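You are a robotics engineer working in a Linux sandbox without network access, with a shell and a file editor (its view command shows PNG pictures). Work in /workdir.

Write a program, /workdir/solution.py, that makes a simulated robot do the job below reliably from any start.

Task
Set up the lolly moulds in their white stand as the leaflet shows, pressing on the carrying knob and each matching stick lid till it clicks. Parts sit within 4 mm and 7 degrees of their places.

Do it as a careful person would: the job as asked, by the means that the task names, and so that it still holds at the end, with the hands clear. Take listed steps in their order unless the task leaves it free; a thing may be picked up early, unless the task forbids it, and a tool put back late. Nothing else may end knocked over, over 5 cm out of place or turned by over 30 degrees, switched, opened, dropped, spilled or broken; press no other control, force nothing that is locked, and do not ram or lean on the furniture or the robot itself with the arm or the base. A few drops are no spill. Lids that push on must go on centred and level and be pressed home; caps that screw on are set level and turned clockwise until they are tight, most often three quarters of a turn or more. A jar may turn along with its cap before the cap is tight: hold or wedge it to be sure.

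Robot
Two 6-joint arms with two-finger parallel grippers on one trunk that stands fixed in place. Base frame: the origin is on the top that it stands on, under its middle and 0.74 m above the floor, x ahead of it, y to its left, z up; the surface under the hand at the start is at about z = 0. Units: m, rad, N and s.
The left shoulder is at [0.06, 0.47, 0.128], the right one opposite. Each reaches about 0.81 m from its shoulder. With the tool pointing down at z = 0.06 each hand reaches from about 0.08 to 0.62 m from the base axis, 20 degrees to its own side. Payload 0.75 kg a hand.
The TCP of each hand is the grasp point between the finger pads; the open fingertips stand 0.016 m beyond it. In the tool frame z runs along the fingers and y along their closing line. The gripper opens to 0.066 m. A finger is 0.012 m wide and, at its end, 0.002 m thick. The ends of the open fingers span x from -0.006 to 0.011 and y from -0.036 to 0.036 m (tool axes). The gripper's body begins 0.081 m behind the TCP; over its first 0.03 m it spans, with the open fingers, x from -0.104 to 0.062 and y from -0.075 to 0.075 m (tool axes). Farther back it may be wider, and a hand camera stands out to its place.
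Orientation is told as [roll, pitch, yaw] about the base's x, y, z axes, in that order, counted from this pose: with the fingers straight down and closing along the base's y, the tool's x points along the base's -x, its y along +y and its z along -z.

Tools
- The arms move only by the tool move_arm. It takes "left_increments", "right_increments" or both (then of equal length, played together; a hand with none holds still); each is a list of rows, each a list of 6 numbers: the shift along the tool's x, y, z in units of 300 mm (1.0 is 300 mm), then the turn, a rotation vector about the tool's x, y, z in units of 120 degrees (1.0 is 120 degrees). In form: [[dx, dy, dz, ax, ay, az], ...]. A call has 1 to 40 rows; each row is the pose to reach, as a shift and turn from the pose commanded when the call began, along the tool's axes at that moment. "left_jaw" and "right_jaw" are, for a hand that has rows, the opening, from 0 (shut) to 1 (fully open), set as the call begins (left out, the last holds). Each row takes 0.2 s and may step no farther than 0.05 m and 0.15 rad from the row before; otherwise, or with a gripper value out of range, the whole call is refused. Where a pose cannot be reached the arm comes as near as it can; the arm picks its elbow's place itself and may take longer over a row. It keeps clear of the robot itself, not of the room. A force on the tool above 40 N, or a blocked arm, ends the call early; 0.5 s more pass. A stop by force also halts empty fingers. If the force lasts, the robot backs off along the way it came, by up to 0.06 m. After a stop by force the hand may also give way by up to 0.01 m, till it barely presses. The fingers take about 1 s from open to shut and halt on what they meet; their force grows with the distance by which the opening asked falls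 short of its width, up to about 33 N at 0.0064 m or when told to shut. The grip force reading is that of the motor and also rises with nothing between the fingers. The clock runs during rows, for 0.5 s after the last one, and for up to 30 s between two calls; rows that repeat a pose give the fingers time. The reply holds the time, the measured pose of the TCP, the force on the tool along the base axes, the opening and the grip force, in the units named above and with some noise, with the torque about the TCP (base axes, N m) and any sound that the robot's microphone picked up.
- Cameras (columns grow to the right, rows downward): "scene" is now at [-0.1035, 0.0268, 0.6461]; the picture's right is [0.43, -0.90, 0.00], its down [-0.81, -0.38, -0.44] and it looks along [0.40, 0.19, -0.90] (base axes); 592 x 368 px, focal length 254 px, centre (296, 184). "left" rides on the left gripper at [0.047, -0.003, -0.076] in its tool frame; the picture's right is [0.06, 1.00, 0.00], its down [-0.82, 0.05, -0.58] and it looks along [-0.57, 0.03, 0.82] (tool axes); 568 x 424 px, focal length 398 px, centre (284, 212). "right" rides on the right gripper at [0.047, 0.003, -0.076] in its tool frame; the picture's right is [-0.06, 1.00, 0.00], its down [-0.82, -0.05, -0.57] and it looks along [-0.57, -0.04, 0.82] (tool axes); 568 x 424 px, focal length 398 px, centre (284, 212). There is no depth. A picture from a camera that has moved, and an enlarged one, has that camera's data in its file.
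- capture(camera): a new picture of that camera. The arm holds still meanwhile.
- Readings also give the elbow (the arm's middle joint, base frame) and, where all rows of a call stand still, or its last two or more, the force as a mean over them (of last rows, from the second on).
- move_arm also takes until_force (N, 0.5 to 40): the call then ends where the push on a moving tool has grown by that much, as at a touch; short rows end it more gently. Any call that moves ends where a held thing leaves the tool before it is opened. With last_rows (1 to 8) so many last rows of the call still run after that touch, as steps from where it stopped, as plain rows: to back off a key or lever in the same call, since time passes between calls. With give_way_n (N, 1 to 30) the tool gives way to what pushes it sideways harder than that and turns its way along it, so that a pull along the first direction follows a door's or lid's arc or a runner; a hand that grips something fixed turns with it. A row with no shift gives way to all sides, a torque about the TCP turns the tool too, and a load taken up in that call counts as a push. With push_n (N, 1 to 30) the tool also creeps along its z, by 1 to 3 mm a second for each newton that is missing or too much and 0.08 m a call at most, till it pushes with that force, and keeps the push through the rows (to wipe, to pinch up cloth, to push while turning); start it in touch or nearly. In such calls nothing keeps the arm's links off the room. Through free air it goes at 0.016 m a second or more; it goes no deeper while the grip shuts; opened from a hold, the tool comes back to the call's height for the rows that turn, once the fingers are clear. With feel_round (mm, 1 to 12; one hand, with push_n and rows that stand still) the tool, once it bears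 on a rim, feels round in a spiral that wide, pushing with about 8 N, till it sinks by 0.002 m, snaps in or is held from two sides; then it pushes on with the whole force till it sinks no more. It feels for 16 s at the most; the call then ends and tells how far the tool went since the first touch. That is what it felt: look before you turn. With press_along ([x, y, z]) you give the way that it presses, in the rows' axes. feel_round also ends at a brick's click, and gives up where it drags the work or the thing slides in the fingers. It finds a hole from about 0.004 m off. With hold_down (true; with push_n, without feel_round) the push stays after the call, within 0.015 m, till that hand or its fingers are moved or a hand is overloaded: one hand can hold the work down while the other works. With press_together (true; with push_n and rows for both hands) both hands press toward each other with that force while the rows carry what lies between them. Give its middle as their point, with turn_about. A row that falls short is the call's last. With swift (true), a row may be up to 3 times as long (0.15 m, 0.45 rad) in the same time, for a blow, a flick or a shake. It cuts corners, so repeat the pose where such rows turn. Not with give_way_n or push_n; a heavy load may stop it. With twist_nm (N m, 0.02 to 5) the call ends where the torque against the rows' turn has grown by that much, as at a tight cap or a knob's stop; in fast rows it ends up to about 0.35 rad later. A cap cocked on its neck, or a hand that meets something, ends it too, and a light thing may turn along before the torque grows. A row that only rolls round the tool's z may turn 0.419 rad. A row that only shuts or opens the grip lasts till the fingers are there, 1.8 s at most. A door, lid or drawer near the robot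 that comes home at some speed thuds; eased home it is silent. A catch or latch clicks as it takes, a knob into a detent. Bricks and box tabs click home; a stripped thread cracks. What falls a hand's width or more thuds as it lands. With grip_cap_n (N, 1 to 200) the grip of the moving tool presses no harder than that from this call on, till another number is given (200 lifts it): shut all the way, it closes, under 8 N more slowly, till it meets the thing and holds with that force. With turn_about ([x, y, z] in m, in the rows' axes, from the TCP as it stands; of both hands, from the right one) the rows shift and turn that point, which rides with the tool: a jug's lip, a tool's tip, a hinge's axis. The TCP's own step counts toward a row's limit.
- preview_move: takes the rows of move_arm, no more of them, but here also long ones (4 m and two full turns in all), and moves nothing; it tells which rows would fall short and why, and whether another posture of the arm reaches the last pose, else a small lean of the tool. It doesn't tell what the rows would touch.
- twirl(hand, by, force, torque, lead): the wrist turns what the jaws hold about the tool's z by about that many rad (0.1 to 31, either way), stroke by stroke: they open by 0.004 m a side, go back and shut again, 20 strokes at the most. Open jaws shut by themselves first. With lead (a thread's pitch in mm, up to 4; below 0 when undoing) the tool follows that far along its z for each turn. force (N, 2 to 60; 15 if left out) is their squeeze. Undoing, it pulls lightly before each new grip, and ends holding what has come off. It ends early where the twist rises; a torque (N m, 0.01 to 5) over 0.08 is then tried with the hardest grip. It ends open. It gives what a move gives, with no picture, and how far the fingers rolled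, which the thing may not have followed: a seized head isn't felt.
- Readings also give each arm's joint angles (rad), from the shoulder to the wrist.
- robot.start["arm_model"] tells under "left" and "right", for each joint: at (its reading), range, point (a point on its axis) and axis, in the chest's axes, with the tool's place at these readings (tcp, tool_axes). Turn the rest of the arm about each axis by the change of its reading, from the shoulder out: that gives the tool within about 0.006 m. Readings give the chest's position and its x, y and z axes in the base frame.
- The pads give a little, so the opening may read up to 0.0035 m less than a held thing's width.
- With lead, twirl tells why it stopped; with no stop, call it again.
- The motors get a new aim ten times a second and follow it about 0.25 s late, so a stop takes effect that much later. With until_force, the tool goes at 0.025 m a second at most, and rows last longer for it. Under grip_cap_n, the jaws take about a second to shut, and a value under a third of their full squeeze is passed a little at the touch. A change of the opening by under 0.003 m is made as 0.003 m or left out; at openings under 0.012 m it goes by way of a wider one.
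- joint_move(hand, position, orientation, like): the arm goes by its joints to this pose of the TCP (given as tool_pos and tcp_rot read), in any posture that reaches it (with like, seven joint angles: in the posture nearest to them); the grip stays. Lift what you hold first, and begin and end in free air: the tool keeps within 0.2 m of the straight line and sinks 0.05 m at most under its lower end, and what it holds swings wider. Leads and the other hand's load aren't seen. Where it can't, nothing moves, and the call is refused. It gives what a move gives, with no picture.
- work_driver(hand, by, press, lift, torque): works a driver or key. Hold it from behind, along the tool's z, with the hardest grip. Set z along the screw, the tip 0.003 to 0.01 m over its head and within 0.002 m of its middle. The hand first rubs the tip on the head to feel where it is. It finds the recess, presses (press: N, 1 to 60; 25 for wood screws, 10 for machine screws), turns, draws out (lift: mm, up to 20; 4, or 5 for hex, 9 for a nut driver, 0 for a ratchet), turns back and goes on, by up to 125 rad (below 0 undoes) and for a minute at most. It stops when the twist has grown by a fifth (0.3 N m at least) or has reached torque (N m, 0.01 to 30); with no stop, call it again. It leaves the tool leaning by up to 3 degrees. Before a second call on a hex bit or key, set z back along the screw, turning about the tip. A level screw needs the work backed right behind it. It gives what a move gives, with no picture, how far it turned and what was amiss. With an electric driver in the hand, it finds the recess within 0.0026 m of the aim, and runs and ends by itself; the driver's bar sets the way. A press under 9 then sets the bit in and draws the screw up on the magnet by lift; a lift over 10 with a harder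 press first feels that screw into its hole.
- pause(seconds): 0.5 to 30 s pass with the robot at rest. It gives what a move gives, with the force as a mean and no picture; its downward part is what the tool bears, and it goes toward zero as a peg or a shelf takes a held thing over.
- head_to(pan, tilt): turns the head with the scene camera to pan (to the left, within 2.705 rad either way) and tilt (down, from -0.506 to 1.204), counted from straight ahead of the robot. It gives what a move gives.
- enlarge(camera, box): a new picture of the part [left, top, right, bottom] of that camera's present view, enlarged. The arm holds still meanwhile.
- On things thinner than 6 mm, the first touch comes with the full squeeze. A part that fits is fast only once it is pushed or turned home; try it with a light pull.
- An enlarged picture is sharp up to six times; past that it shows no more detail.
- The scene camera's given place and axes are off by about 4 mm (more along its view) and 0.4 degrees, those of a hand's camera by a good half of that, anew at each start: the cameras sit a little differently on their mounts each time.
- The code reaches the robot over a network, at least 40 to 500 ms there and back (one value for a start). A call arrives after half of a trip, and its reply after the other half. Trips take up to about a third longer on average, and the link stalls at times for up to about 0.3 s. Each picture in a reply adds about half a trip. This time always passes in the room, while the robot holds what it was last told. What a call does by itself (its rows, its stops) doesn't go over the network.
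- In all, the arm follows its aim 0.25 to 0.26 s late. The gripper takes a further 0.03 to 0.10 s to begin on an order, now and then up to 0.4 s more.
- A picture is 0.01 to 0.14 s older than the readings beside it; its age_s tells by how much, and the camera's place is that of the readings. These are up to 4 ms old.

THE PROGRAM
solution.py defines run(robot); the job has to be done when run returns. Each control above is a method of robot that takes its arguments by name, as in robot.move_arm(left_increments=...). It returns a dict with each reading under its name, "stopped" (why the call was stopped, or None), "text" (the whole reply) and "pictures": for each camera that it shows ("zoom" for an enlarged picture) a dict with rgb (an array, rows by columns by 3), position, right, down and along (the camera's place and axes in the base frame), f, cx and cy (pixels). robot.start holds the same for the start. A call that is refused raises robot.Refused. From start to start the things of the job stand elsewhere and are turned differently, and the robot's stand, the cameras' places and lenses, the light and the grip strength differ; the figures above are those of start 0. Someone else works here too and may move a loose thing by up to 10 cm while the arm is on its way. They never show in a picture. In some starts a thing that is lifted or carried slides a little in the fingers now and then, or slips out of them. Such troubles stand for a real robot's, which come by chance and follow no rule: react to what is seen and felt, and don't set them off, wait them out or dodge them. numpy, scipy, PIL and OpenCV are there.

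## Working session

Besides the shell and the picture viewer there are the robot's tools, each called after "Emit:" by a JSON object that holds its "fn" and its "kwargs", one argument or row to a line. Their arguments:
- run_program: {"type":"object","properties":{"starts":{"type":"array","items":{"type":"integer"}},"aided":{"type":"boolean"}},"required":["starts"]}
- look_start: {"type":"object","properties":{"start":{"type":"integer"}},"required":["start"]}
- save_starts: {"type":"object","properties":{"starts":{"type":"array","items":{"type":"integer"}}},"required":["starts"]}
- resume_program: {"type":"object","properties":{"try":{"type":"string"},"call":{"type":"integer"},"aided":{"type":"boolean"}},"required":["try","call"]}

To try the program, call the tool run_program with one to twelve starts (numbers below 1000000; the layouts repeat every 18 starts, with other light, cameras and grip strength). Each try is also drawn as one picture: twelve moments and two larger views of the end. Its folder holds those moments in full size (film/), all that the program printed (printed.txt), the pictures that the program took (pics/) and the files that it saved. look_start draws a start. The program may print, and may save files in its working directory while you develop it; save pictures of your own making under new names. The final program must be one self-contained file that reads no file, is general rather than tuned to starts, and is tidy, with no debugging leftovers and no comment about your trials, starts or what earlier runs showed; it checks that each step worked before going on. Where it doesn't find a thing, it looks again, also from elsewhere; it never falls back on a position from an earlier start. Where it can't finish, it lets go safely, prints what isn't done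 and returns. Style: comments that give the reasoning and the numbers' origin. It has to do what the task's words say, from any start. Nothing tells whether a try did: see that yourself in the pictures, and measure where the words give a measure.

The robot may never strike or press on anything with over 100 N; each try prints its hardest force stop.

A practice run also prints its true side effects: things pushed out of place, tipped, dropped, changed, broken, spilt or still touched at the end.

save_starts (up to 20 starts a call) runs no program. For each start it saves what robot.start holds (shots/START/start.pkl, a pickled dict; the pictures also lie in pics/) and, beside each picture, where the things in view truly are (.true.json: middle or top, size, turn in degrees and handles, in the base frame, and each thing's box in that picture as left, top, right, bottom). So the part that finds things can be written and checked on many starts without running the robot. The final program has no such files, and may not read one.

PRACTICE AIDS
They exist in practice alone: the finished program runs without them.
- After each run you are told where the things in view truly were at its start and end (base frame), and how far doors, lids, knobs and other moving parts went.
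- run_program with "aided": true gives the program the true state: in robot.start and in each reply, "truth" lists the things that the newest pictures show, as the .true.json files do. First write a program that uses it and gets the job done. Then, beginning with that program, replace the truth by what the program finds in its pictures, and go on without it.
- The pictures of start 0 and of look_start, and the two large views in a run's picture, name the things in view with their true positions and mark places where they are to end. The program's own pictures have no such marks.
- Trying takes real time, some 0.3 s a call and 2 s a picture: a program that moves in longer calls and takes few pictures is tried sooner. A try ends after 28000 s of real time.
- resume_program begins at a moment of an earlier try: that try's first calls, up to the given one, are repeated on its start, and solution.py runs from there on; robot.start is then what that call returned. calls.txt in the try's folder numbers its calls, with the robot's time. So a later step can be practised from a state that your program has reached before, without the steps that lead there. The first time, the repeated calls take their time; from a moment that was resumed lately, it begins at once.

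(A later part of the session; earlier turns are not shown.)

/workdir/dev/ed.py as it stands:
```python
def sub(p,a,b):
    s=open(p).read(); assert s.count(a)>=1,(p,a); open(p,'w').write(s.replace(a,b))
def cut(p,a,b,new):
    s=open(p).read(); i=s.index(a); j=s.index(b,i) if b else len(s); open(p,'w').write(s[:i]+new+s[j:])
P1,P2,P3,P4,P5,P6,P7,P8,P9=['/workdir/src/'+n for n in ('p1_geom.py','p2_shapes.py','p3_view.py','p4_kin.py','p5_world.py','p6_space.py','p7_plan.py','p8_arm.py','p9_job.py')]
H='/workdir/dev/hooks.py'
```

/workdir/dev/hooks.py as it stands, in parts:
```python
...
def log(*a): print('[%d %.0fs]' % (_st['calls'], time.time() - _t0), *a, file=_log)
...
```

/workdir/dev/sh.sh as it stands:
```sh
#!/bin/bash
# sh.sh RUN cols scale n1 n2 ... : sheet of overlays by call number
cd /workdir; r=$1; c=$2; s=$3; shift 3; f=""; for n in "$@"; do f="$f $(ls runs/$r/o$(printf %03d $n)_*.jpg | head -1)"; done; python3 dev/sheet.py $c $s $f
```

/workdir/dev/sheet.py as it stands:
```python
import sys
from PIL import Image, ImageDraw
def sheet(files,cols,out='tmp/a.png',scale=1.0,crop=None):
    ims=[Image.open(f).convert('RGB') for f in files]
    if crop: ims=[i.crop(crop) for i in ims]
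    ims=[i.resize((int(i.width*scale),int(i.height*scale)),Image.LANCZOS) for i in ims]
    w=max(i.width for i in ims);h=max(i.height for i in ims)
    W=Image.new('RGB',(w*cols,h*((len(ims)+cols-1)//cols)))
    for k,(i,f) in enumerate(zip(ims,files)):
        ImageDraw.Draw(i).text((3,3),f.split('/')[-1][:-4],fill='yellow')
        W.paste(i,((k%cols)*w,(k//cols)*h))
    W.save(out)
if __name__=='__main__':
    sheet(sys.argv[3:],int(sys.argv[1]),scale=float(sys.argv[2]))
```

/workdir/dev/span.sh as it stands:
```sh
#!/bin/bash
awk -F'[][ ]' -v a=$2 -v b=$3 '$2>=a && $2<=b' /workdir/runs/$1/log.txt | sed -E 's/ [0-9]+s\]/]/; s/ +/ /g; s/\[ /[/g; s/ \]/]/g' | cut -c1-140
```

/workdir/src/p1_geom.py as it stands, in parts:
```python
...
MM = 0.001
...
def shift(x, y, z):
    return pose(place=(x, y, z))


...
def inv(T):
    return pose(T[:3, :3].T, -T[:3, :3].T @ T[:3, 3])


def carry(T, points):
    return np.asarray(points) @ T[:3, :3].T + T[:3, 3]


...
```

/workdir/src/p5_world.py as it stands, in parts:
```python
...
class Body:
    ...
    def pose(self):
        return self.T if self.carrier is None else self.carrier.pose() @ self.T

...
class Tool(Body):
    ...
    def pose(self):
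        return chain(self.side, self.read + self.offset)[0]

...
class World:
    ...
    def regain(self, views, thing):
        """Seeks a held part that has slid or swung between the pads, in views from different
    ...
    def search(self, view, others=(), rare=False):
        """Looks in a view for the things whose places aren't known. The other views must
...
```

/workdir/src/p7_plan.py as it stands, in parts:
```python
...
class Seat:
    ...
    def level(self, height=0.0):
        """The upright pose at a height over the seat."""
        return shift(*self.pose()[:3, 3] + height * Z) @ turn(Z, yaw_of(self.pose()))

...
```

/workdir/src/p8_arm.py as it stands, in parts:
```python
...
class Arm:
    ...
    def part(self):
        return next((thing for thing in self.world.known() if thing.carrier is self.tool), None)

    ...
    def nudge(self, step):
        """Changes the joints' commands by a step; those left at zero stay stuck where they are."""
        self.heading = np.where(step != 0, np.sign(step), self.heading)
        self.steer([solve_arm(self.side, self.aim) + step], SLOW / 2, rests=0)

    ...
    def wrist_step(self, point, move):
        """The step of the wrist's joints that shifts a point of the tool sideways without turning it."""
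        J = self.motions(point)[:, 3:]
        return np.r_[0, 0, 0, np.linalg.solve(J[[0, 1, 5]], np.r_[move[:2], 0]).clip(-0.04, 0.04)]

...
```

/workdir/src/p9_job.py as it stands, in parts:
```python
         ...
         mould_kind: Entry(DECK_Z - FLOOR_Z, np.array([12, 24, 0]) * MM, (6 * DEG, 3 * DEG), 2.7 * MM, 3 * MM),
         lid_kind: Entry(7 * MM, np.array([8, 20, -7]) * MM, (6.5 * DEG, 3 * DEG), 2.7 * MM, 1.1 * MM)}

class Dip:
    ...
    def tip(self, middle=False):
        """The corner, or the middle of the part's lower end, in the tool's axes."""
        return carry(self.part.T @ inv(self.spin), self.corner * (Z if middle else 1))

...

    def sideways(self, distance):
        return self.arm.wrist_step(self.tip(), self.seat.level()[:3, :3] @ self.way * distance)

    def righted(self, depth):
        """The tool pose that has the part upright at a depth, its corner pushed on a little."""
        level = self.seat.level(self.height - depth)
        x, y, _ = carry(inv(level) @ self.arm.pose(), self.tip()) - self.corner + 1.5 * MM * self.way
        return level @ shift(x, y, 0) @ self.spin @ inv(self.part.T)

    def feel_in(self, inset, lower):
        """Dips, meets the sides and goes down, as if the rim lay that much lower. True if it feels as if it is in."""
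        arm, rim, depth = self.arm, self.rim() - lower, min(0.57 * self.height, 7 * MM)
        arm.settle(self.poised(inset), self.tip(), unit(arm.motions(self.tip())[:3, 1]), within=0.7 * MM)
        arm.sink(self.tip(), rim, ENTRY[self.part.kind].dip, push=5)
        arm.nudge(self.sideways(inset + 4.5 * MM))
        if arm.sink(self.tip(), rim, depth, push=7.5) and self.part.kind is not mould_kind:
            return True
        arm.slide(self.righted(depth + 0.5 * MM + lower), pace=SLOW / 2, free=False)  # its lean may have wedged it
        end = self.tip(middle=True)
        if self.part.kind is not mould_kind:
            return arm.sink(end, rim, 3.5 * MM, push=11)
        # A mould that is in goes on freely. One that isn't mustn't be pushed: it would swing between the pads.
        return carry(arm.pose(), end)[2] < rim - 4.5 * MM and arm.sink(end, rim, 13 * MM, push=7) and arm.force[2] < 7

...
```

Emit:
{"fn": "run_program", "kwargs": {
  "starts": [20,35,37,39,38,40,41,42]
}}

```text
start 20: the program ran to its end; ended at 1735 s after 1046 calls; force stops 0; side effects: none; picture: runs/027_start20/film.png
truly, at the start (base frame, m): lolly stand middle [0.135, 0.212, 0.032], turned -83.0 degrees; pink lolly mould middle [0.346, 0.308, 0.043], turned 100.0 degrees; yellow lolly mould middle [0.195, 0.399, 0.043], turned 96.0 degrees; teal lolly mould middle [0.302, 0.37, 0.043], turned 78.0 degrees; teal lolly mould middle [0.3, 0.464, 0.043], turned -54.0 degrees; yellow lolly mould middle [0.29, 0.538, 0.043], turned 20.0 degrees; pink lolly mould middle [0.274, 0.223, 0.043], turned 54.0 degrees; pink stick lid middle [0.411, -0.082, 0.017], turned 123.0 degrees; yellow stick lid middle [0.329, -0.089, 0.017], turned -180.0 degrees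; teal stick lid middle [0.133, 0.032, 0.017], turned 52.0 degrees; teal stick lid middle [0.409, 0.11, 0.017], turned 43.0 degrees; yellow stick lid middle [0.392, 0.186, 0.017], turned -142.0 degrees; pink stick lid middle [0.187, -0.11, 0.017], turned -36.0 degrees; carrying knob middle [0.337, 0.107, 0.013], turned 108.0 degrees; pressing board middle [0.423, -0.5, 0.021], turned -90.0 degrees; guide post middle [0.363, -0.302, 0.099], turned -90.0 degrees
truly, at the end (base frame, m): lolly stand middle [0.148, 0.159, 0.032], turned -68.0 degrees; pink lolly mould middle [0.09, 0.189, 0.049], turned -68.0 degrees; yellow lolly mould middle [0.188, 0.176, 0.049], turned -68.0 degrees; teal lolly mould middle [0.17, 0.222, 0.049], turned 112.0 degrees; teal lolly mould middle [0.127, 0.097, 0.049], turned -68.0 degrees; yellow lolly mould middle [0.108, 0.143, 0.049], turned -69.0 degrees; pink lolly mould middle [0.208, 0.128, 0.049], turned 112.0 degrees; pink stick lid middle [0.09, 0.189, 0.085], turned 112.0 degrees; yellow stick lid middle [0.188, 0.176, 0.085], turned -68.0 degrees; teal stick lid middle [0.17, 0.222, 0.085], turned -68.0 degrees; teal stick lid middle [0.127, 0.097, 0.085], turned 111.0 degrees; yellow stick lid middle [0.108, 0.143, 0.085], turned -69.0 degrees; pink stick lid middle [0.208, 0.128, 0.085], turned 112.0 degrees; carrying knob middle [0.148, 0.159, 0.102], turned 17.0 degrees; guide post middle [0.363, -0.302, 0.099], turned -90.0 degrees; guide post middle [0.363, -0.238, 0.099], turned -90.0 degrees
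The knob, the six moulds and their lids are in place.

start 35: the program ran to its end; ended at 1499 s after 895 calls; force stops 0; side effects: none; picture: runs/027_start35/film.png
truly, at the start (base frame, m): lolly stand middle [0.39, 0.099, 0.032], turned 88.0 degrees; pink lolly mould middle [0.37, 0.405, 0.043], turned -93.0 degrees; yellow lolly mould middle [0.144, 0.227, 0.043], turned -159.0 degrees; teal lolly mould middle [0.174, 0.378, 0.043], turned -119.0 degrees; teal lolly mould middle [0.261, 0.262, 0.043], turned -115.0 degrees; yellow lolly mould middle [0.465, 0.382, 0.043], turned -98.0 degrees; pink lolly mould middle [0.344, 0.252, 0.043], turned -8.0 degrees; pink stick lid middle [0.264, -0.201, 0.017], turned 104.0 degrees; yellow stick lid middle [0.47, -0.14, 0.015], turned 121.0 degrees; teal stick lid middle [0.161, -0.117, 0.017], turned -67.0 degrees; teal stick lid middle [0.395, -0.155, 0.017], turned -103.0 degrees; yellow stick lid middle [0.23, 0.183, 0.017], turned 133.0 degrees; pink stick lid middle [0.159, 0.028, 0.017], turned 143.0 degrees; carrying knob middle [0.4, -0.215, 0.013], turned -58.0 degrees; guide post middle [0.413, -0.402, 0.099], turned -90.0 degrees; guide post middle [0.413, -0.338, 0.099], turned -90.0 degrees
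truly, at the end (base frame, m): lolly stand middle [0.384, 0.089, 0.032], turned 90.0 degrees; pink lolly mould middle [0.426, 0.038, 0.049], turned -90.0 degrees; yellow lolly mould middle [0.341, 0.089, 0.049], turned 89.0 degrees; teal lolly mould middle [0.341, 0.038, 0.049], turned 89.0 degrees; teal lolly mould middle [0.428, 0.138, 0.049], turned -91.0 degrees; yellow lolly mould middle [0.427, 0.088, 0.049], turned 90.0 degrees; pink lolly mould middle [0.341, 0.138, 0.049], turned -90.0 degrees; pink stick lid middle [0.426, 0.038, 0.085], turned 90.0 degrees; yellow stick lid middle [0.427, 0.088, 0.085], turned 91.0 degrees; teal stick lid middle [0.428, 0.138, 0.085], turned -90.0 degrees; teal stick lid middle [0.341, 0.038, 0.085], turned -91.0 degrees; yellow stick lid middle [0.341, 0.089, 0.085], turned 90.0 degrees; pink stick lid middle [0.341, 0.138, 0.085], turned -90.0 degrees; carrying knob middle [0.384, 0.089, 0.102], turned 173.0 degrees; guide post middle [0.413, -0.402, 0.099], turned -90.0 degrees; guide post middle [0.413, -0.338, 0.099], turned -90.0 degrees
The knob, the six moulds and their lids are in place.

start 37: the program ran to its end; ended at 1771 s after 1089 calls; force stops 0; side effects: none; picture: runs/027_start37/film.png
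truly, at the start (base frame, m): lolly stand middle [0.233, -0.045, 0.032], turned 91.0 degrees; pink lolly mould middle [0.227, 0.086, 0.043], turned -73.0 degrees; yellow lolly mould middle [0.102, -0.037, 0.043], turned 3.0 degrees; teal lolly mould middle [0.309, 0.101, 0.043], turned 170.0 degrees; teal lolly mould middle [0.021, 0.22, 0.043], turned -143.0 degrees; yellow lolly mould middle [0.394, 0.095, 0.043], turned 100.0 degrees; pink lolly mould middle [0.181, 0.224, 0.043], turned -81.0 degrees; pink stick lid middle [0.377, -0.321, 0.017], turned -113.0 degrees; yellow stick lid middle [0.301, -0.394, 0.017], turned 36.0 degrees; teal stick lid middle [0.134, -0.263, 0.017], turned 10.0 degrees; teal stick lid middle [0.106, -0.111, 0.017], turned -127.0 degrees; yellow stick lid middle [0.22, -0.305, 0.017], turned 23.0 degrees; pink stick lid middle [0.383, -0.125, 0.017], turned 166.0 degrees; carrying knob middle [0.084, -0.188, 0.014], turned 41.0 degrees; drying holder middle [0.289, -0.199, 0.035], turned -87.0 degrees; lolly set leaflet middle [0.579, 0.07, 0.133], turned -92.0 degrees
truly, at the end (base frame, m): lolly stand middle [0.23, -0.057, 0.032], turned 90.0 degrees; pink lolly mould middle [0.274, -0.108, 0.049], turned 90.0 degrees; yellow lolly mould middle [0.273, -0.057, 0.049], turned 90.0 degrees; teal lolly mould middle [0.275, -0.006, 0.049], turned -91.0 degrees; teal lolly mould middle [0.187, -0.107, 0.049], turned 90.0 degrees; yellow lolly mould middle [0.187, -0.057, 0.049], turned 90.0 degrees; pink lolly mould middle [0.188, -0.007, 0.049], turned 89.0 degrees; pink stick lid middle [0.188, -0.007, 0.085], turned 89.0 degrees; yellow stick lid middle [0.187, -0.057, 0.085], turned 90.0 degrees; teal stick lid middle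 [0.275, -0.006, 0.085], turned -91.0 degrees; teal stick lid middle [0.187, -0.107, 0.085], turned 90.0 degrees; yellow stick lid middle [0.273, -0.057, 0.085], turned -90.0 degrees; pink stick lid middle [0.274, -0.108, 0.085], turned 90.0 degrees; carrying knob middle [0.23, -0.057, 0.102], turned 148.0 degrees; guide post middle [0.359, -0.463, 0.099], turned -87.0 degrees; guide post middle [0.363, -0.527, 0.099], turned -87.0 degrees
The knob, the six moulds and their lids are in place.

start 39: the program ran to its end; ended at 1236 s after 949 calls; force stops 0; side effects: none; picture: runs/027_start39/film.png
truly, at the start (base frame, m): lolly stand middle [0.284, -0.014, 0.032], turned -82.0 degrees; pink lolly mould middle [0.246, 0.22, 0.043], turned 75.0 degrees; yellow lolly mould middle [0.411, 0.056, 0.043], turned 5.0 degrees; teal lolly mould middle [0.127, -0.009, 0.043], turned 36.0 degrees; teal lolly mould middle [0.307, 0.408, 0.043], turned 57.0 degrees; yellow lolly mould middle [0.426, 0.213, 0.043], turned 45.0 degrees; pink lolly mould middle [0.06, 0.277, 0.043], turned 164.0 degrees; pink stick lid middle [0.112, -0.072, 0.017], turned 88.0 degrees; yellow stick lid middle [0.164, -0.153, 0.017], turned -104.0 degrees; teal stick lid middle [0.262, -0.143, 0.017], turned 145.0 degrees; teal stick lid middle [0.279, -0.284, 0.017], turned -79.0 degrees; yellow stick lid middle [0.375, -0.291, 0.017], turned -36.0 degrees; pink stick lid middle [0.103, -0.173, 0.017], turned -61.0 degrees; carrying knob middle [0.144, -0.268, 0.014], turned -158.0 degrees; drying holder middle [0.315, -0.201, 0.035], turned -82.0 degrees; guide post middle [0.363, -0.438, 0.099], turned -90.0 degrees
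truly, at the end (base frame, m): lolly stand middle [0.277, -0.012, 0.032], turned -83.0 degrees; pink lolly mould middle [0.326, -0.057, 0.049], turned 97.0 degrees; yellow lolly mould middle [0.233, -0.018, 0.049], turned -83.0 degrees; teal lolly mould middle [0.314, 0.043, 0.049], turned -83.0 degrees; teal lolly mould middle [0.24, -0.066, 0.049], turned 98.0 degrees; yellow lolly mould middle [0.318, -0.007, 0.049], turned -83.0 degrees; pink lolly mould middle [0.229, 0.032, 0.049], turned 97.0 degrees; pink stick lid middle [0.326, -0.057, 0.085], turned -83.0 degrees; yellow stick lid middle [0.318, -0.007, 0.085], turned 98.0 degrees; teal stick lid middle [0.24, -0.066, 0.085], turned -82.0 degrees; teal stick lid middle [0.314, 0.043, 0.085], turned -82.0 degrees; yellow stick lid middle [0.233, -0.018, 0.085], turned 97.0 degrees; pink stick lid middle [0.229, 0.032, 0.085], turned -82.0 degrees; carrying knob middle [0.277, -0.012, 0.102], turned 94.0 degrees; guide post middle [0.363, -0.438, 0.099], turned -90.0 degrees; guide post middle [0.363, -0.502, 0.099], turned -90.0 degrees
The knob, the six moulds and their lids are in place.

start 38: the program ran to its end; ended at 1535 s after 905 calls; force stops 0; side effects: none; picture: runs/027_start38/film.png
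truly, at the start (base frame, m): lolly stand middle [0.135, 0.212, 0.032], turned -83.0 degrees; pink lolly mould middle [0.346, 0.308, 0.043], turned 100.0 degrees; yellow lolly mould middle [0.195, 0.399, 0.043], turned 96.0 degrees; teal lolly mould middle [0.302, 0.37, 0.043], turned 78.0 degrees; teal lolly mould middle [0.3, 0.464, 0.043], turned -54.0 degrees; yellow lolly mould middle [0.29, 0.538, 0.043], turned 20.0 degrees; pink lolly mould middle [0.274, 0.223, 0.043], turned 54.0 degrees; pink stick lid middle [0.411, -0.082, 0.017], turned 123.0 degrees; yellow stick lid middle [0.329, -0.089, 0.017], turned -180.0 degrees; teal stick lid middle [0.133, 0.032, 0.017], turned 52.0 degrees; teal stick lid middle [0.409, 0.11, 0.017], turned 43.0 degrees; yellow stick lid middle [0.392, 0.186, 0.017], turned -142.0 degrees; pink stick lid middle [0.187, -0.11, 0.017], turned -36.0 degrees; carrying knob middle [0.337, 0.107, 0.013], turned 108.0 degrees; pressing board middle [0.423, -0.5, 0.021], turned -90.0 degrees; guide post middle [0.363, -0.302, 0.099], turned -90.0 degrees
truly, at the end (base frame, m): lolly stand middle [0.129, 0.208, 0.032], turned -79.0 degrees; pink lolly mould middle [0.181, 0.167, 0.049], turned 101.0 degrees; yellow lolly mould middle [0.171, 0.217, 0.049], turned -79.0 degrees; teal lolly mould middle [0.161, 0.266, 0.049], turned 101.0 degrees; teal lolly mould middle [0.096, 0.149, 0.049], turned -79.0 degrees; yellow lolly mould middle [0.086, 0.2, 0.049], turned -79.0 degrees; pink lolly mould middle [0.076, 0.248, 0.049], turned -79.0 degrees; pink stick lid middle [0.181, 0.167, 0.085], turned 101.0 degrees; yellow stick lid middle [0.171, 0.217, 0.085], turned 101.0 degrees; teal stick lid middle [0.161, 0.266,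 0.085], turned 101.0 degrees; teal stick lid middle [0.096, 0.149, 0.085], turned 101.0 degrees; yellow stick lid middle [0.086, 0.2, 0.085], turned -79.0 degrees; pink stick lid middle [0.076, 0.248, 0.085], turned -79.0 degrees; carrying knob middle [0.129, 0.208, 0.102], turned 121.0 degrees; guide post middle [0.363, -0.302, 0.099], turned -90.0 degrees; guide post middle [0.363, -0.238, 0.099], turned -90.0 degrees
The knob, the six moulds and their lids are in place.

start 40: the program ran to its end; ended at 1234 s after 886 calls; force stops 0; side effects: none; picture: runs/027_start40/film.png
truly, at the start (base frame, m): lolly stand middle [0.353, 0.17, 0.032], turned -90.0 degrees; pink lolly mould middle [0.576, 0.46, 0.043], turned 113.0 degrees; yellow lolly mould middle [0.413, 0.314, 0.043], turned 80.0 degrees; teal lolly mould middle [0.228, 0.27, 0.043], turned -42.0 degrees; teal lolly mould middle [0.263, 0.375, 0.043], turned 161.0 degrees; yellow lolly mould middle [0.405, 0.452, 0.043], turned -107.0 degrees; pink lolly mould middle [0.227, 0.477, 0.043], turned -66.0 degrees; pink stick lid middle [0.212, -0.135, 0.017], turned -161.0 degrees; yellow stick lid middle [0.226, 0.123, 0.017], turned 122.0 degrees; teal stick lid middle [0.476, 0.178, 0.017], turned -75.0 degrees; teal stick lid middle [0.49, 0.066, 0.017], turned 52.0 degrees; yellow stick lid middle [0.153, -0.029, 0.017], turned -104.0 degrees; pink stick lid middle [0.571, -0.144, 0.017], turned -12.0 degrees; carrying knob middle [0.47, -0.195, 0.014], turned -138.0 degrees; guide post middle [0.413, -0.352, 0.099], turned -90.0 degrees; press base middle [0.353, -0.55, 0.02], turned -90.0 degrees
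truly, at the end (base frame, m): lolly stand middle [0.332, 0.205, 0.032], turned -95.0 degrees; pink lolly mould middle [0.293, 0.26, 0.049], turned 85.0 degrees; yellow lolly mould middle [0.289, 0.209, 0.049], turned 86.0 degrees; teal lolly mould middle [0.379, 0.251, 0.049], turned 84.0 degrees; teal lolly mould middle [0.286, 0.159, 0.049], turned -94.0 degrees; yellow lolly mould middle [0.374, 0.201, 0.049], turned 85.0 degrees; pink lolly mould middle [0.372, 0.152, 0.049], turned -94.0 degrees; pink stick lid middle [0.372, 0.152, 0.085], turned 86.0 degrees; yellow stick lid middle [0.289, 0.209, 0.085], turned 86.0 degrees; teal stick lid middle [0.379, 0.251, 0.085], turned 84.0 degrees; teal stick lid middle [0.286, 0.159, 0.085], turned -94.0 degrees; yellow stick lid middle [0.374, 0.201, 0.085], turned 86.0 degrees; pink stick lid middle [0.293, 0.26, 0.085], turned 85.0 degrees; carrying knob middle [0.332, 0.205, 0.102], turned 152.0 degrees; guide post middle [0.413, -0.352, 0.099], turned -90.0 degrees; guide post middle [0.413, -0.288, 0.099], turned -90.0 degrees
The knob, the six moulds and their lids are in place.

start 41: the program ran to its end; ended at 1208 s after 833 calls; force stops 0; side effects: none; picture: runs/027_start41/film.png
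truly, at the start (base frame, m): lolly stand middle [0.375, 0.169, 0.032], turned 152.0 degrees; pink lolly mould middle [0.574, 0.428, 0.043], turned -10.0 degrees; yellow lolly mould middle [0.395, 0.43, 0.043], turned 71.0 degrees; teal lolly mould middle [0.398, 0.336, 0.043], turned 28.0 degrees; teal lolly mould middle [0.236, 0.414, 0.043], turned -58.0 degrees; yellow lolly mould middle [0.224, 0.259, 0.043], turned 86.0 degrees; pink lolly mould middle [0.324, 0.346, 0.043], turned 105.0 degrees; pink stick lid middle [0.33, -0.105, 0.017], turned -89.0 degrees; yellow stick lid middle [0.146, 0.038, 0.017], turned 148.0 degrees; teal stick lid middle [0.428, -0.177, 0.017], turned 122.0 degrees; teal stick lid middle [0.48, -0.112, 0.017], turned 39.0 degrees; yellow stick lid middle [0.174, -0.083, 0.017], turned 65.0 degrees; pink stick lid middle [0.312, -0.205, 0.017], turned 83.0 degrees; carrying knob middle [0.259, -0.112, 0.014], turned -28.0 degrees; drying holder middle [0.35, -0.038, 0.035], turned -91.0 degrees; guide post middle [0.413, -0.288, 0.099], turned -90.0 degrees
truly, at the end (base frame, m): lolly stand middle [0.369, 0.178, 0.032], turned 149.0 degrees; pink lolly mould middle [0.435, 0.19, 0.049], turned -31.0 degrees; yellow lolly mould middle [0.391, 0.216, 0.049], turned -30.0 degrees; teal lolly mould middle [0.391, 0.116, 0.049], turned -31.0 degrees; teal lolly mould middle [0.348, 0.242, 0.049], turned -31.0 degrees; yellow lolly mould middle [0.347, 0.142, 0.049], turned -31.0 degrees; pink lolly mould middle [0.304, 0.167, 0.049], turned 150.0 degrees; pink stick lid middle [0.435, 0.19, 0.085], turned -30.0 degrees; yellow stick lid middle [0.347, 0.142, 0.085], turned -31.0 degrees; teal stick lid middle [0.391, 0.116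, 0.085], turned -30.0 degrees; teal stick lid middle [0.348, 0.242, 0.085], turned -31.0 degrees; yellow stick lid middle [0.391, 0.216, 0.085], turned 150.0 degrees; pink stick lid middle [0.304, 0.167, 0.085], turned -31.0 degrees; carrying knob middle [0.369, 0.178, 0.102], turned 100.0 degrees; guide post middle [0.413, -0.352, 0.099], turned -90.0 degrees; guide post middle [0.413, -0.288, 0.099], turned -90.0 degrees
The knob, the six moulds and their lids are in place.

start 42: the program ran to its end; ended at 1254 s after 873 calls; force stops 0; side effects: none; picture: runs/027_start42/film.png
truly, at the start (base frame, m): lolly stand middle [0.352, 0.037, 0.032], turned -37.0 degrees; pink lolly mould middle [0.461, 0.306, 0.043], turned 113.0 degrees; yellow lolly mould middle [0.319, 0.326, 0.043], turned 87.0 degrees; teal lolly mould middle [0.179, 0.261, 0.043], turned -146.0 degrees; teal lolly mould middle [0.251, 0.271, 0.043], turned -98.0 degrees; yellow lolly mould middle [0.176, 0.097, 0.043], turned -153.0 degrees; pink lolly mould middle [0.288, 0.202, 0.043], turned -45.0 degrees; pink stick lid middle [0.201, -0.101, 0.017], turned 95.0 degrees; yellow stick lid middle [0.285, -0.299, 0.017], turned 150.0 degrees; teal stick lid middle [0.137, -0.151, 0.017], turned 98.0 degrees; teal stick lid middle [0.429, -0.271, 0.017], turned -9.0 degrees; yellow stick lid middle [0.216, -0.279, 0.017], turned 45.0 degrees; pink stick lid middle [0.33, -0.17, 0.064], turned 0.0 degrees; carrying knob middle [0.14, 0.0, 0.014], turned 8.0 degrees; drying holder middle [0.308, -0.17, 0.035], turned -90.0 degrees; lolly set leaflet middle [0.577, 0.02, 0.133], turned -90.0 degrees
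truly, at the end (base frame, m): lolly stand middle [0.341, 0.035, 0.032], turned -37.0 degrees; pink lolly mould middle [0.276, 0.029, 0.049], turned 143.0 degrees; yellow lolly mould middle [0.367, 0.07, 0.049], turned -37.0 degrees; teal lolly mould middle [0.356, -0.031, 0.049], turned 143.0 degrees; teal lolly mould middle [0.327, 0.1, 0.049], turned 143.0 degrees; yellow lolly mould middle [0.317, 0.0, 0.049], turned -37.0 degrees; pink lolly mould middle [0.407, 0.039, 0.049], turned -37.0 degrees; pink stick lid middle [0.407, 0.039, 0.085], turned -38.0 degrees; yellow stick lid middle [0.367, 0.07, 0.085], turned 143.0 degrees; teal stick lid middle [0.327, 0.1, 0.085], turned -37.0 degrees; teal stick lid middle [0.356, -0.031, 0.085], turned 143.0 degrees; yellow stick lid middle [0.317, 0.0, 0.085], turned 143.0 degrees; pink stick lid middle [0.276, 0.029, 0.085], turned 143.0 degrees; carrying knob middle [0.341, 0.035, 0.102], turned 77.0 degrees; guide post middle [0.363, -0.438, 0.099], turned -90.0 degrees; guide post middle [0.363, -0.502, 0.099], turned -90.0 degrees
The knob, the six moulds and their lids are in place.
```

```bash
cd /workdir; ls runs | tail -1
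```

```text
027_start42
```

```bash
cd /workdir
cp -r src tmp/src_027; for s in 20 35 37 39 38 40 41 42; do python3 dev/summ.py 027_start$s | sed -E 's/^[0-9]+ //; s/ (pi|ta)[LR]//g; s/ pu[LR]//g; s/ in / /g; s/ in$//; s/click/c/g; s/regain[0-9]+\[[^]]*\] *\[[^]]*\]/RG/g; s/search[^ ]*/SE/g' | tr '\n' '|' | cut -c1-620; echo; done
```

```text
== 027_start20 |wKa46 ,S c15|CARRY caL(z92 w28 a0 c0.0) [ 0. -0. 0.]|pM .SR|yM .sr ,s .SR|tM .SR|tM .SR|yM .SR|pM ,SR|pL .S c22|yL ,sr .S c18|tL .sR c20|tL RG .sr ,sr ,sr .sr ,sr !752:teal lid doesn't find its opening!a12 ,sr ,sr ,sR c22|yL ,sr ,sR RG .S c15|pL .S RG c18|CARRY caL(z92 w28 a0 c0.0) [ 0. 0. -0.]|

== 027_start35 |wK .sR c23|pM|LAY pink mould SE|pMa29 ,SR|yM .Sr .s ,sR|tM ,sr .sR|tM .sR|yM ,s .SR|pM ,SR|CARRY caL(z92 w28 a0 c0.0) [-0. 0.1 0. ]|pL .sR c17|yL .S c14|tL .sR c18|tL .sr .sR c16|yLa15 .S c18|pL .S c15|CARRY caL(z92 w28 a0 c0.0) [ 0. -0.1 -0. ]|

== 027_start37 |wKa15 .S c15|pMa16 ,sR|yM .sR|tM .SR|tMa45 .SR|yM .s .s ,s ,s ,s !373:yellow mould doesn't find its opening! .s .s ,s ,s .Sr !475:yellow mould doesn't find its opening! .SR|pMa14 ,SR|pL .sr ,sr .S c17|yLa16 .sR RG c22|tL ,sr ,sR c17|tL .sR c19|yL ,sr ,sr .sr ,sr .S c21|pL .S c22|

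== 027_start39 |wK RGa16 .S c21|pMa47 .SR|yM ,s .SR|tM ,SR|tMa30 ,s ,s .SR|yM .sR|pMa30 .s .s ,s ,sr .s !487:pink mould doesn't find its opening!a23 .SR|pL ,S c23|yL ,sR c18|tL .S c22|yL .S c15|pL .S c19|CARRY caR(z92 w28 a15 c0.4) [0. 0. 0.]|tL .S c14|CARRY caR(z92 w28 a15 c0.4) [ 0. -0. -0.]|

== 027_start38 |wKa45 RG !59:right arm can't reach! !60:right arm can't reach! !74:thing is the way of the left hand! !88:fingers shut to 0 mm on the white knob! !103:fingers shut to 0 mm on the white knob! !120:fingers shut to 0 mm on the white knob!|LAY white knob SE|wK .S c19|CARRY caL(z92 w28 a0 c0.0) [ 0. -0. 0.]|pM .SR|yM .sr .SR|tM .SR|tM .SR|yM ,SR|pM .sR|pL .S c17|yL .S c18|tL .S c18|tL .sR c19|yL .S c26|pL .S c20|CARRY caL(z92 w28 a0 c0.0) [ 0. 0. -0.]|

== 027_start40 |wK lost29:white knob !29:white knob has gone! SE SE|wK .S c14|pM .sR|yM .SR|tM .SR|tM ,s ,SR|yM .sr .s .sR|pM ,SR|pL !429:pink lid has been moved!|pL .S c20|yL .S c13|tL RG .S c20|tL .sr ,sr ,sr .S c15|yL .S RG c17|pL .S c20|

== 027_start41 |wK .S c17|tM ,SR|yM ,SR RG|pM .sR|pM .SR|yM .SR|tM .SR|tL .sr .S c17|yL .S c18|pL .sr .S c13|pL .S c14|yL .S c16|tL .sr .sr ,sr .S c20|

== 027_start42 |wK .S c18|tMa14 .Sr ,SR RG|yM .SR|pM ,SR|pMa15 .s .sR|yM ,s ,SR|tMa15 ,sR|tLa15 ,S c18|yL !544:stick of the yellow lid has met something! .S c17|pLa16 .S c18|pLa14 ,sr ,S c22|yL ,sR c12|tL .sR c18|
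```

```bash
cd /workdir && dev/span.sh 027_start37 275 373 | grep "pu[LR]\|DIP\|SINK\|RIGHT" | cut -c1-125 | head -7; dev/span.sh 027_start39 395 487 | grep "pu[LR]\|DIP\|SINK\|RIGHT" | cut -c1-125 | head -7; n=$(grep -m1 -A8 "^\[\(29\|30\|31\).* SINK False" runs/027_start37/log.txt | grep look | sed -E 's/^\[([0-9]+).*/\1/' | head -2);  n2=$(grep -m1 -A8 "^\[\(41\|42\).* SINK False" runs/027_start39/log.txt | grep look | sed -E 's/^\[([0-9]+).*/\1/' | head -2); python3 dev/sheet.py 2 1.0 $(for k in $n; do ls runs/027_start37/o${k}_*; done) $(for k in $n2; do ls runs/027_start39/o${k}_*; done)
```

```text
[287] DIP True [3.6 2.8 5.7] -> [0.3 1.1 -3.] n 3 F [-0.6 4.3 2.]
[290] SINK False [-4.7 -2.7 -2.7] -> [-4.9 -3.6 -2.4] n 2 at [5.2 3.7 43.3] tilt [-1.9 4.7] yaw 0.2 F [-0.8 6.9 4.9]
[304] DIP True [3.4 3.1 6.3] -> [1.2 3.6 -4.8] n 4 F [-0.1 3.8 1.9]
[308] SINK False [-1.2 2.3 -4.2] -> [-1.3 1.9 -4.3] n 3 at [1.6 2. 41.5] tilt [1.9 4.8] yaw -0.3 F [1.3 -2.7 10.1]
[323] DIP False [4.8 3.5 6.4] -> [2.9 2.2 -2.8] n 4 F [-2.1 7.7 2.8]
[326] SINK False [-1.6 -1.3 -2.8] -> [-1.6 -2.1 -2.7] n 2 at [1.9 2.2 43.] tilt [-1.9 4.6] yaw 0.1 F [-0.2 4.8 6.5]
[345] DIP False [3.2 3.1 6.2] -> [3.2 4.1 -4.8] n 4 F [0.2 -2.6 5.2]
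[396] SINK False [0. 0.7 -4.1] -> [-1.8 0.3 -4.4] n 2 at [-1.9 -0.2 41.7] tilt [-2.7 -5.1] yaw 0.1 F [-1.3 0.7 9.9]
[416] DIP True [3.3 3.6 7.2] -> [0.7 3.7 -4.6] n 4 F [0.4 1.5 0.8]
[420] SINK False [-1.7 0.1 -4.9] -> [-2. -0.2 -5.2] n 3 at [2. 0.4 40.8] tilt [-2.7 4.2] yaw -0.2 F [-0.7 1.9 7.7]
[438] DIP False [2.3 3.4 6.] -> [2.6 2. -5.] n 8 F [-0.2 3.1 3.9]
[440] SINK False [-2.2 -0.3 -5.4] -> [-2.6 -1. -5.5] n 1 at [-3. 1. 40.7] tilt [-2.7 -5.6] yaw -0.5 F [-2.1 8. 10.1]
[455] DIP False [4.8 3.1 5.3] -> [2.4 1. -4.6] n 5 F [0.1 1.8 3.6]
[458] SINK False [-1.7 -2.4 -4.8] -> [-2.2 -3.8 -5.1] n 2 at [2.2 3.9 40.5] tilt [-1.8 4.3] yaw -0.2 F [1.6 0.6 8.]
```

View /workdir/tmp/a.png

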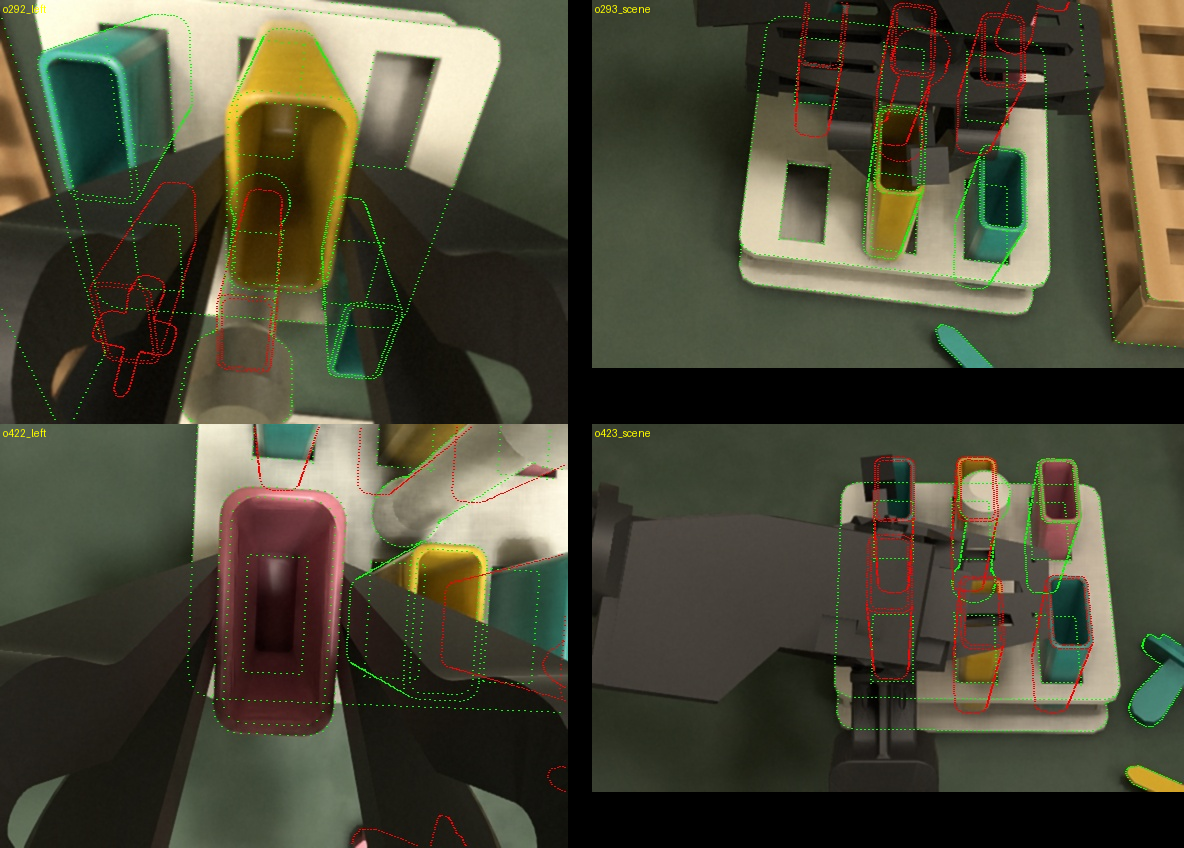

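```bash
cd /workdir && cat > tmp/t7.py <<'EOF'
import re,glob,numpy as np,sys,collections
rows=[]
for f in sorted(sum([glob.glob('runs/%s_*/log.txt'%r) for r in sys.argv[1:]],[])):
    if f[5:16] in('026_start20','026_start35'): continue
    cur=None
    for l in open(f):
        m=re.search(r'(lid|mould|knob) pu[LR]',l)
        if m: kind=m.group(1)
        m=re.search(r'(DIP|SINK) (True|False) \[([^\]]*)\] -> \[([^\]]*)\].*F \[([^\]]*)\]',l)
        if m:
            a,b,F=[np.array(list(map(float,m.group(k).split()))) for k in (3,4,5)]
            if m.group(1)=='DIP': cur=dict(run=f[5:8],kind=kind,dip=b,Fd=F[2],ok=False,dok=m.group(2)=='True'); rows.append(cur)
            else: cur.update(s0=a,s1=b)
        if cur and 'ENTERED' in l: cur['ok']=True
def tab(name,v,key,edges):
    x=np.array([key(r) for r in v]); ok=np.array([r['ok'] for r in v]); k=np.digitize(x,edges)
    print(' ',name,edges,' '.join(f'{ok[k==i].sum()}/{(k==i).sum()}' for i in range(len(edges)+1)))
for kind,runs in (('lid',('023','026','027')),('mould',('027',))):
    v=[r for r in rows if r['kind']==kind and 's0' in r and r['run'] in runs]; print(kind,sum(r['ok'] for r in v),len(v))
    tab('max inset after',v,lambda r:r['s0'][:2].max(),[-3,-2,-1,0,1])
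    tab('x after',v,lambda r:r['s0'][0],[-5,-3,-2,-1,0,1])
    tab('y after',v,lambda r:r['s0'][1],[-5,-3,-2,-1,0,1])
    tab('min inset at dip',v,lambda r:r['dip'][:2].min(),[0,1,2,3])
    tab('z at dip',v,lambda r:r['dip'][2],[-4,-3,-2,-1.5,-1,0])
    tab('z after',v,lambda r:r['s0'][2],[-4,-3,-2,-1.5,-1,0])
    tab('F dip',v,lambda r:r['Fd'],[0,1.5,3,5])
EOF
python3 tmp/t7.py 023 026 027
```

```text
lid 141 204
  max inset after [-3, -2, -1, 0, 1] 17/20 23/24 45/49 24/32 13/23 19/56
  x after [-5, -3, -2, -1, 0, 1] 9/13 37/45 21/29 33/43 15/25 11/14 15/35
  y after [-5, -3, -2, -1, 0, 1] 6/6 48/56 36/38 24/29 16/24 4/12 7/39
  min inset at dip [0, 1, 2, 3] 2/4 12/18 48/60 49/74 30/48
  z at dip [-4, -3, -2, -1.5, -1, 0] 4/5 14/15 21/25 33/45 46/54 19/30 4/30
  z after [-4, -3, -2, -1.5, -1, 0] 36/36 37/40 37/46 14/22 10/16 6/22 1/22
  F dip [0, 1.5, 3, 5] 38/43 56/70 26/33 16/25 5/33
mould 48 79
  max inset after [-3, -2, -1, 0, 1] 9/10 12/16 9/17 9/16 9/15 0/5
  x after [-5, -3, -2, -1, 0, 1] 3/3 22/27 8/15 8/21 4/6 3/5 0/2
  y after [-5, -3, -2, -1, 0, 1] 2/2 15/16 10/17 6/12 8/15 7/13 0/4
  min inset at dip [0, 1, 2, 3] 2/2 9/16 19/28 14/25 4/8
  z at dip [-4, -3, -2, -1.5, -1, 0] 19/30 13/22 9/16 2/4 2/3 3/3 0/1
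  z after [-4, -3, -2, -1.5, -1, 0] 39/56 5/10 2/8 1/3 1/1 0/0 0/1
  F dip [0, 1.5, 3, 5] 18/23 4/9 12/19 6/13 8/15
```

```bash
cd /workdir && cat > tmp/e5.py <<'EOF'
import sys; sys.path[:0]=['dev']
from ed import *
sub(P9,'''    def sideways(self, distance):
        return self.arm.wrist_step(self.tip(), self.seat.level()[:3, :3] @ self.way * distance)
''','''    def gaps(self):
        """How far the corner is from each of its two sides; below zero, it presses on them."""
        return (self.corner - carry(inv(self.seat.level()) @ self.arm.pose(), self.tip())) * self.way

    def sideways(self, distances):
        return self.arm.wrist_step(self.tip(), self.seat.level()[:3, :3] @ (self.way * distances))
''')
sub(P9,'''        arm.nudge(self.sideways(inset + 4.5 * MM))
''','''        for beyond in (4.5 * MM, 3 * MM, 3 * MM):  # friction swallows part of a step
            if self.gaps()[:2].max() > -1.5 * MM:
                arm.nudge(self.sideways(np.maximum(self.gaps() + beyond, 0)))
''')
sub(P9,'''        x, y, _ = carry(inv(level) @ self.arm.pose(), self.tip()) - self.corner + 1.5 * MM * self.way
        return level @ shift(x, y, 0) @ self.spin @ inv(self.part.T)
''','''        return level @ shift(*(1.5 * MM - self.gaps()) * self.way) @ self.spin @ inv(self.part.T)
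''')
sub(P9,'2.7 * MM, 1.1 * MM)}','2.7 * MM, 1.5 * MM)}')
EOF
python3 tmp/e5.py; dev/span.sh 027_start38 24 90 | grep -v " mv \|jaws" | sed 's/white knob/wK/g' | cut -c1-110 | head -24 | tail -17; dev/sh.sh 027_start38 4 0.55 $(ls runs/027_start38/o0[56]?_*.jpg | sed -E 's/.*o0([0-9]+)_.*/\1/' | head -8); dev/span.sh 027_start35 85 125 | grep "pi[LR]\|LAY\|look" | cut -c1-110 | tail -4
```

```text
[41] look left 4 wK: 0.94 [0.1 -0.1 -0.1][-0. 0.1 0.1]
[42] look right 6 wK: 0.94 [0.1 0. -0.4][-0. -0.1 0.]
[44] look right 6 wK: 0.96 [0. 0. -0.2][-0.1 -0.1 -0.]
[52] look right 5 wK: 0.92 [0.6 0.4 0.4][-0.1 0.2 -0.4]
[53] look left 8 wK: 0.93 [-0.2 -0.1 0.5][0.1 -0.1 -0.]
[53] wK puR(z91 w28 a45 c2.3) [213. 5. 177.]
[56] look right 6 S wK: 1.00 [-0.1 0. -0.1][0. -0. -0.1]
[58] look right 3 S wK: 0.63 [0.6 -0.1 -0.4][0.2 -0.1 -0.1]
[59] look scene 5 S wK: unseen
[59] regain wK True [43.4 15.1 20.] [-8.1 31. -4.9]
[59] SETBACK the right arm can't reach
[60] SETBACK the right arm can't reach
[62] look right 3 S wK: 0.61 [-2.5 -4.3 1.7][3.6 -3.1 -2.7]
[63] look scene 6 S wK: 1.00 [-0.2 0.2 0.3][-0.4 0.2 0.1]
[63] regain wK False [0. 0. 0.] [0. 0. 0.]
[63] wK taL(z38 w18 a90 c3.3) [149. 226. 142.]
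[65] look right 8 S wK: 0.86 MOVED [-5. -5.3 -0.6][2.3 -2.4 4.1]
[115] look right 4 S pink mould: 0.88 [-0.2 -0.2 0.][0.3 -0.2 0.2]
[116] look scene 5 S pink mould: 0.97 [0.5 -0.1 -1.][0. 0.1 -0.]
[120] look right 4 S pink mould: 0.85 [0. -0. 0.1][0. 0. 0.]
[121] look scene 5 S pink mould: 1.00 [0.1 0. -0.2][-0. 0.1 0.]
```

View /workdir/tmp/a.png

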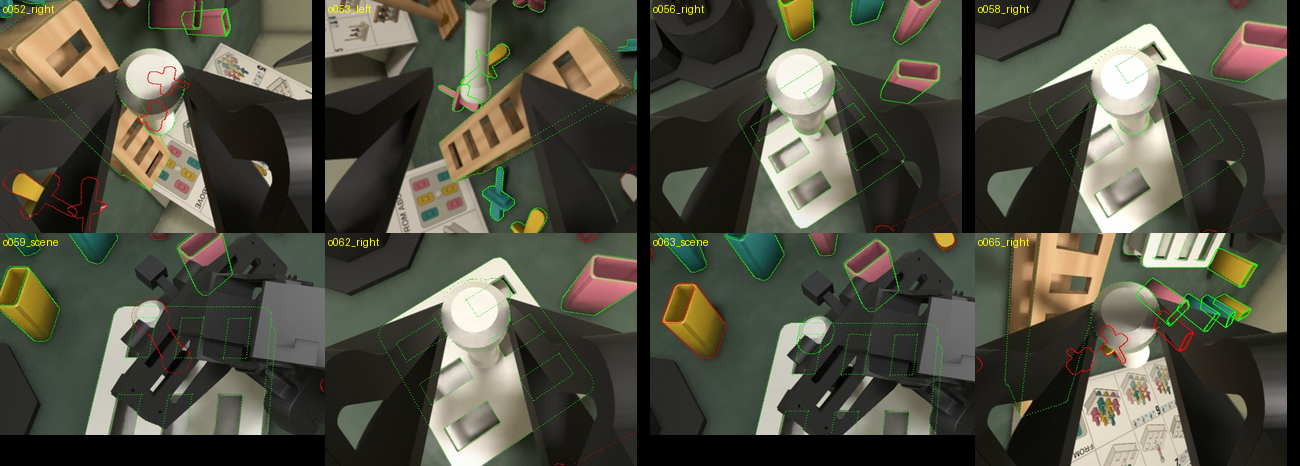

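```bash
cd /workdir; ls; wc -l src/*.py dev/*; ls runs | tail -20; cat dev/build.sh
```

```text
dev
pics
runs
shots
solution.py
src
start0
tmp
   184 src/p1_geom.py
   124 src/p2_shapes.py
   197 src/p3_view.py
    63 src/p4_kin.py
   464 src/p5_world.py
   224 src/p6_space.py
   398 src/p7_plan.py
   213 src/p8_arm.py
   619 src/p9_job.py
    33 dev/armerr.py
    45 dev/armerr2.py
    27 dev/base0.py
     3 dev/brief.sh
     2 dev/build.sh
    21 dev/cal.py
    28 dev/chroma.py
    28 dev/colstats.py
    36 dev/det.py
    16 dev/dips.py
     6 dev/ed.py
    12 dev/exp_feel.py
    19 dev/exp_steps.py
     5 dev/exp_survey.py
    17 dev/fing.py
    48 dev/fing2.py
    31 dev/fric.py
    14 dev/handshape.py
    22 dev/holder.py
   111 dev/hooks.py
     9 dev/jb.py
    16 dev/layouts.py
    28 dev/lib.py
    13 dev/mkworld.py
    47 dev/plantest.py
    22 dev/rep.py
     3 dev/sh.sh
    42 dev/shapefit.py
    84 dev/shapefit2.py
    14 dev/sheet.py
     2 dev/span.sh
    22 dev/stiff.py
    26 dev/summ.py
    16 dev/util.py
    10 dev/wall.py
    29 dev/why.py
  3393 total
026_start20
026_start23
026_start25
026_start27
026_start30
026_start31
026_start33
026_start34
026_start35
026_start36
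026_start37
026_start39
027_start20
027_start35
027_start37
027_start38
027_start39
027_start40
027_start41
027_start42
#!/bin/bash
cd /workdir; if [ "$1" = final ]; then cat src/p*.py > solution.py; else cat src/p*.py dev/hooks.py $@ > solution.py; fi; python3 -c "import ast;ast.parse(open('solution.py').read())"
```

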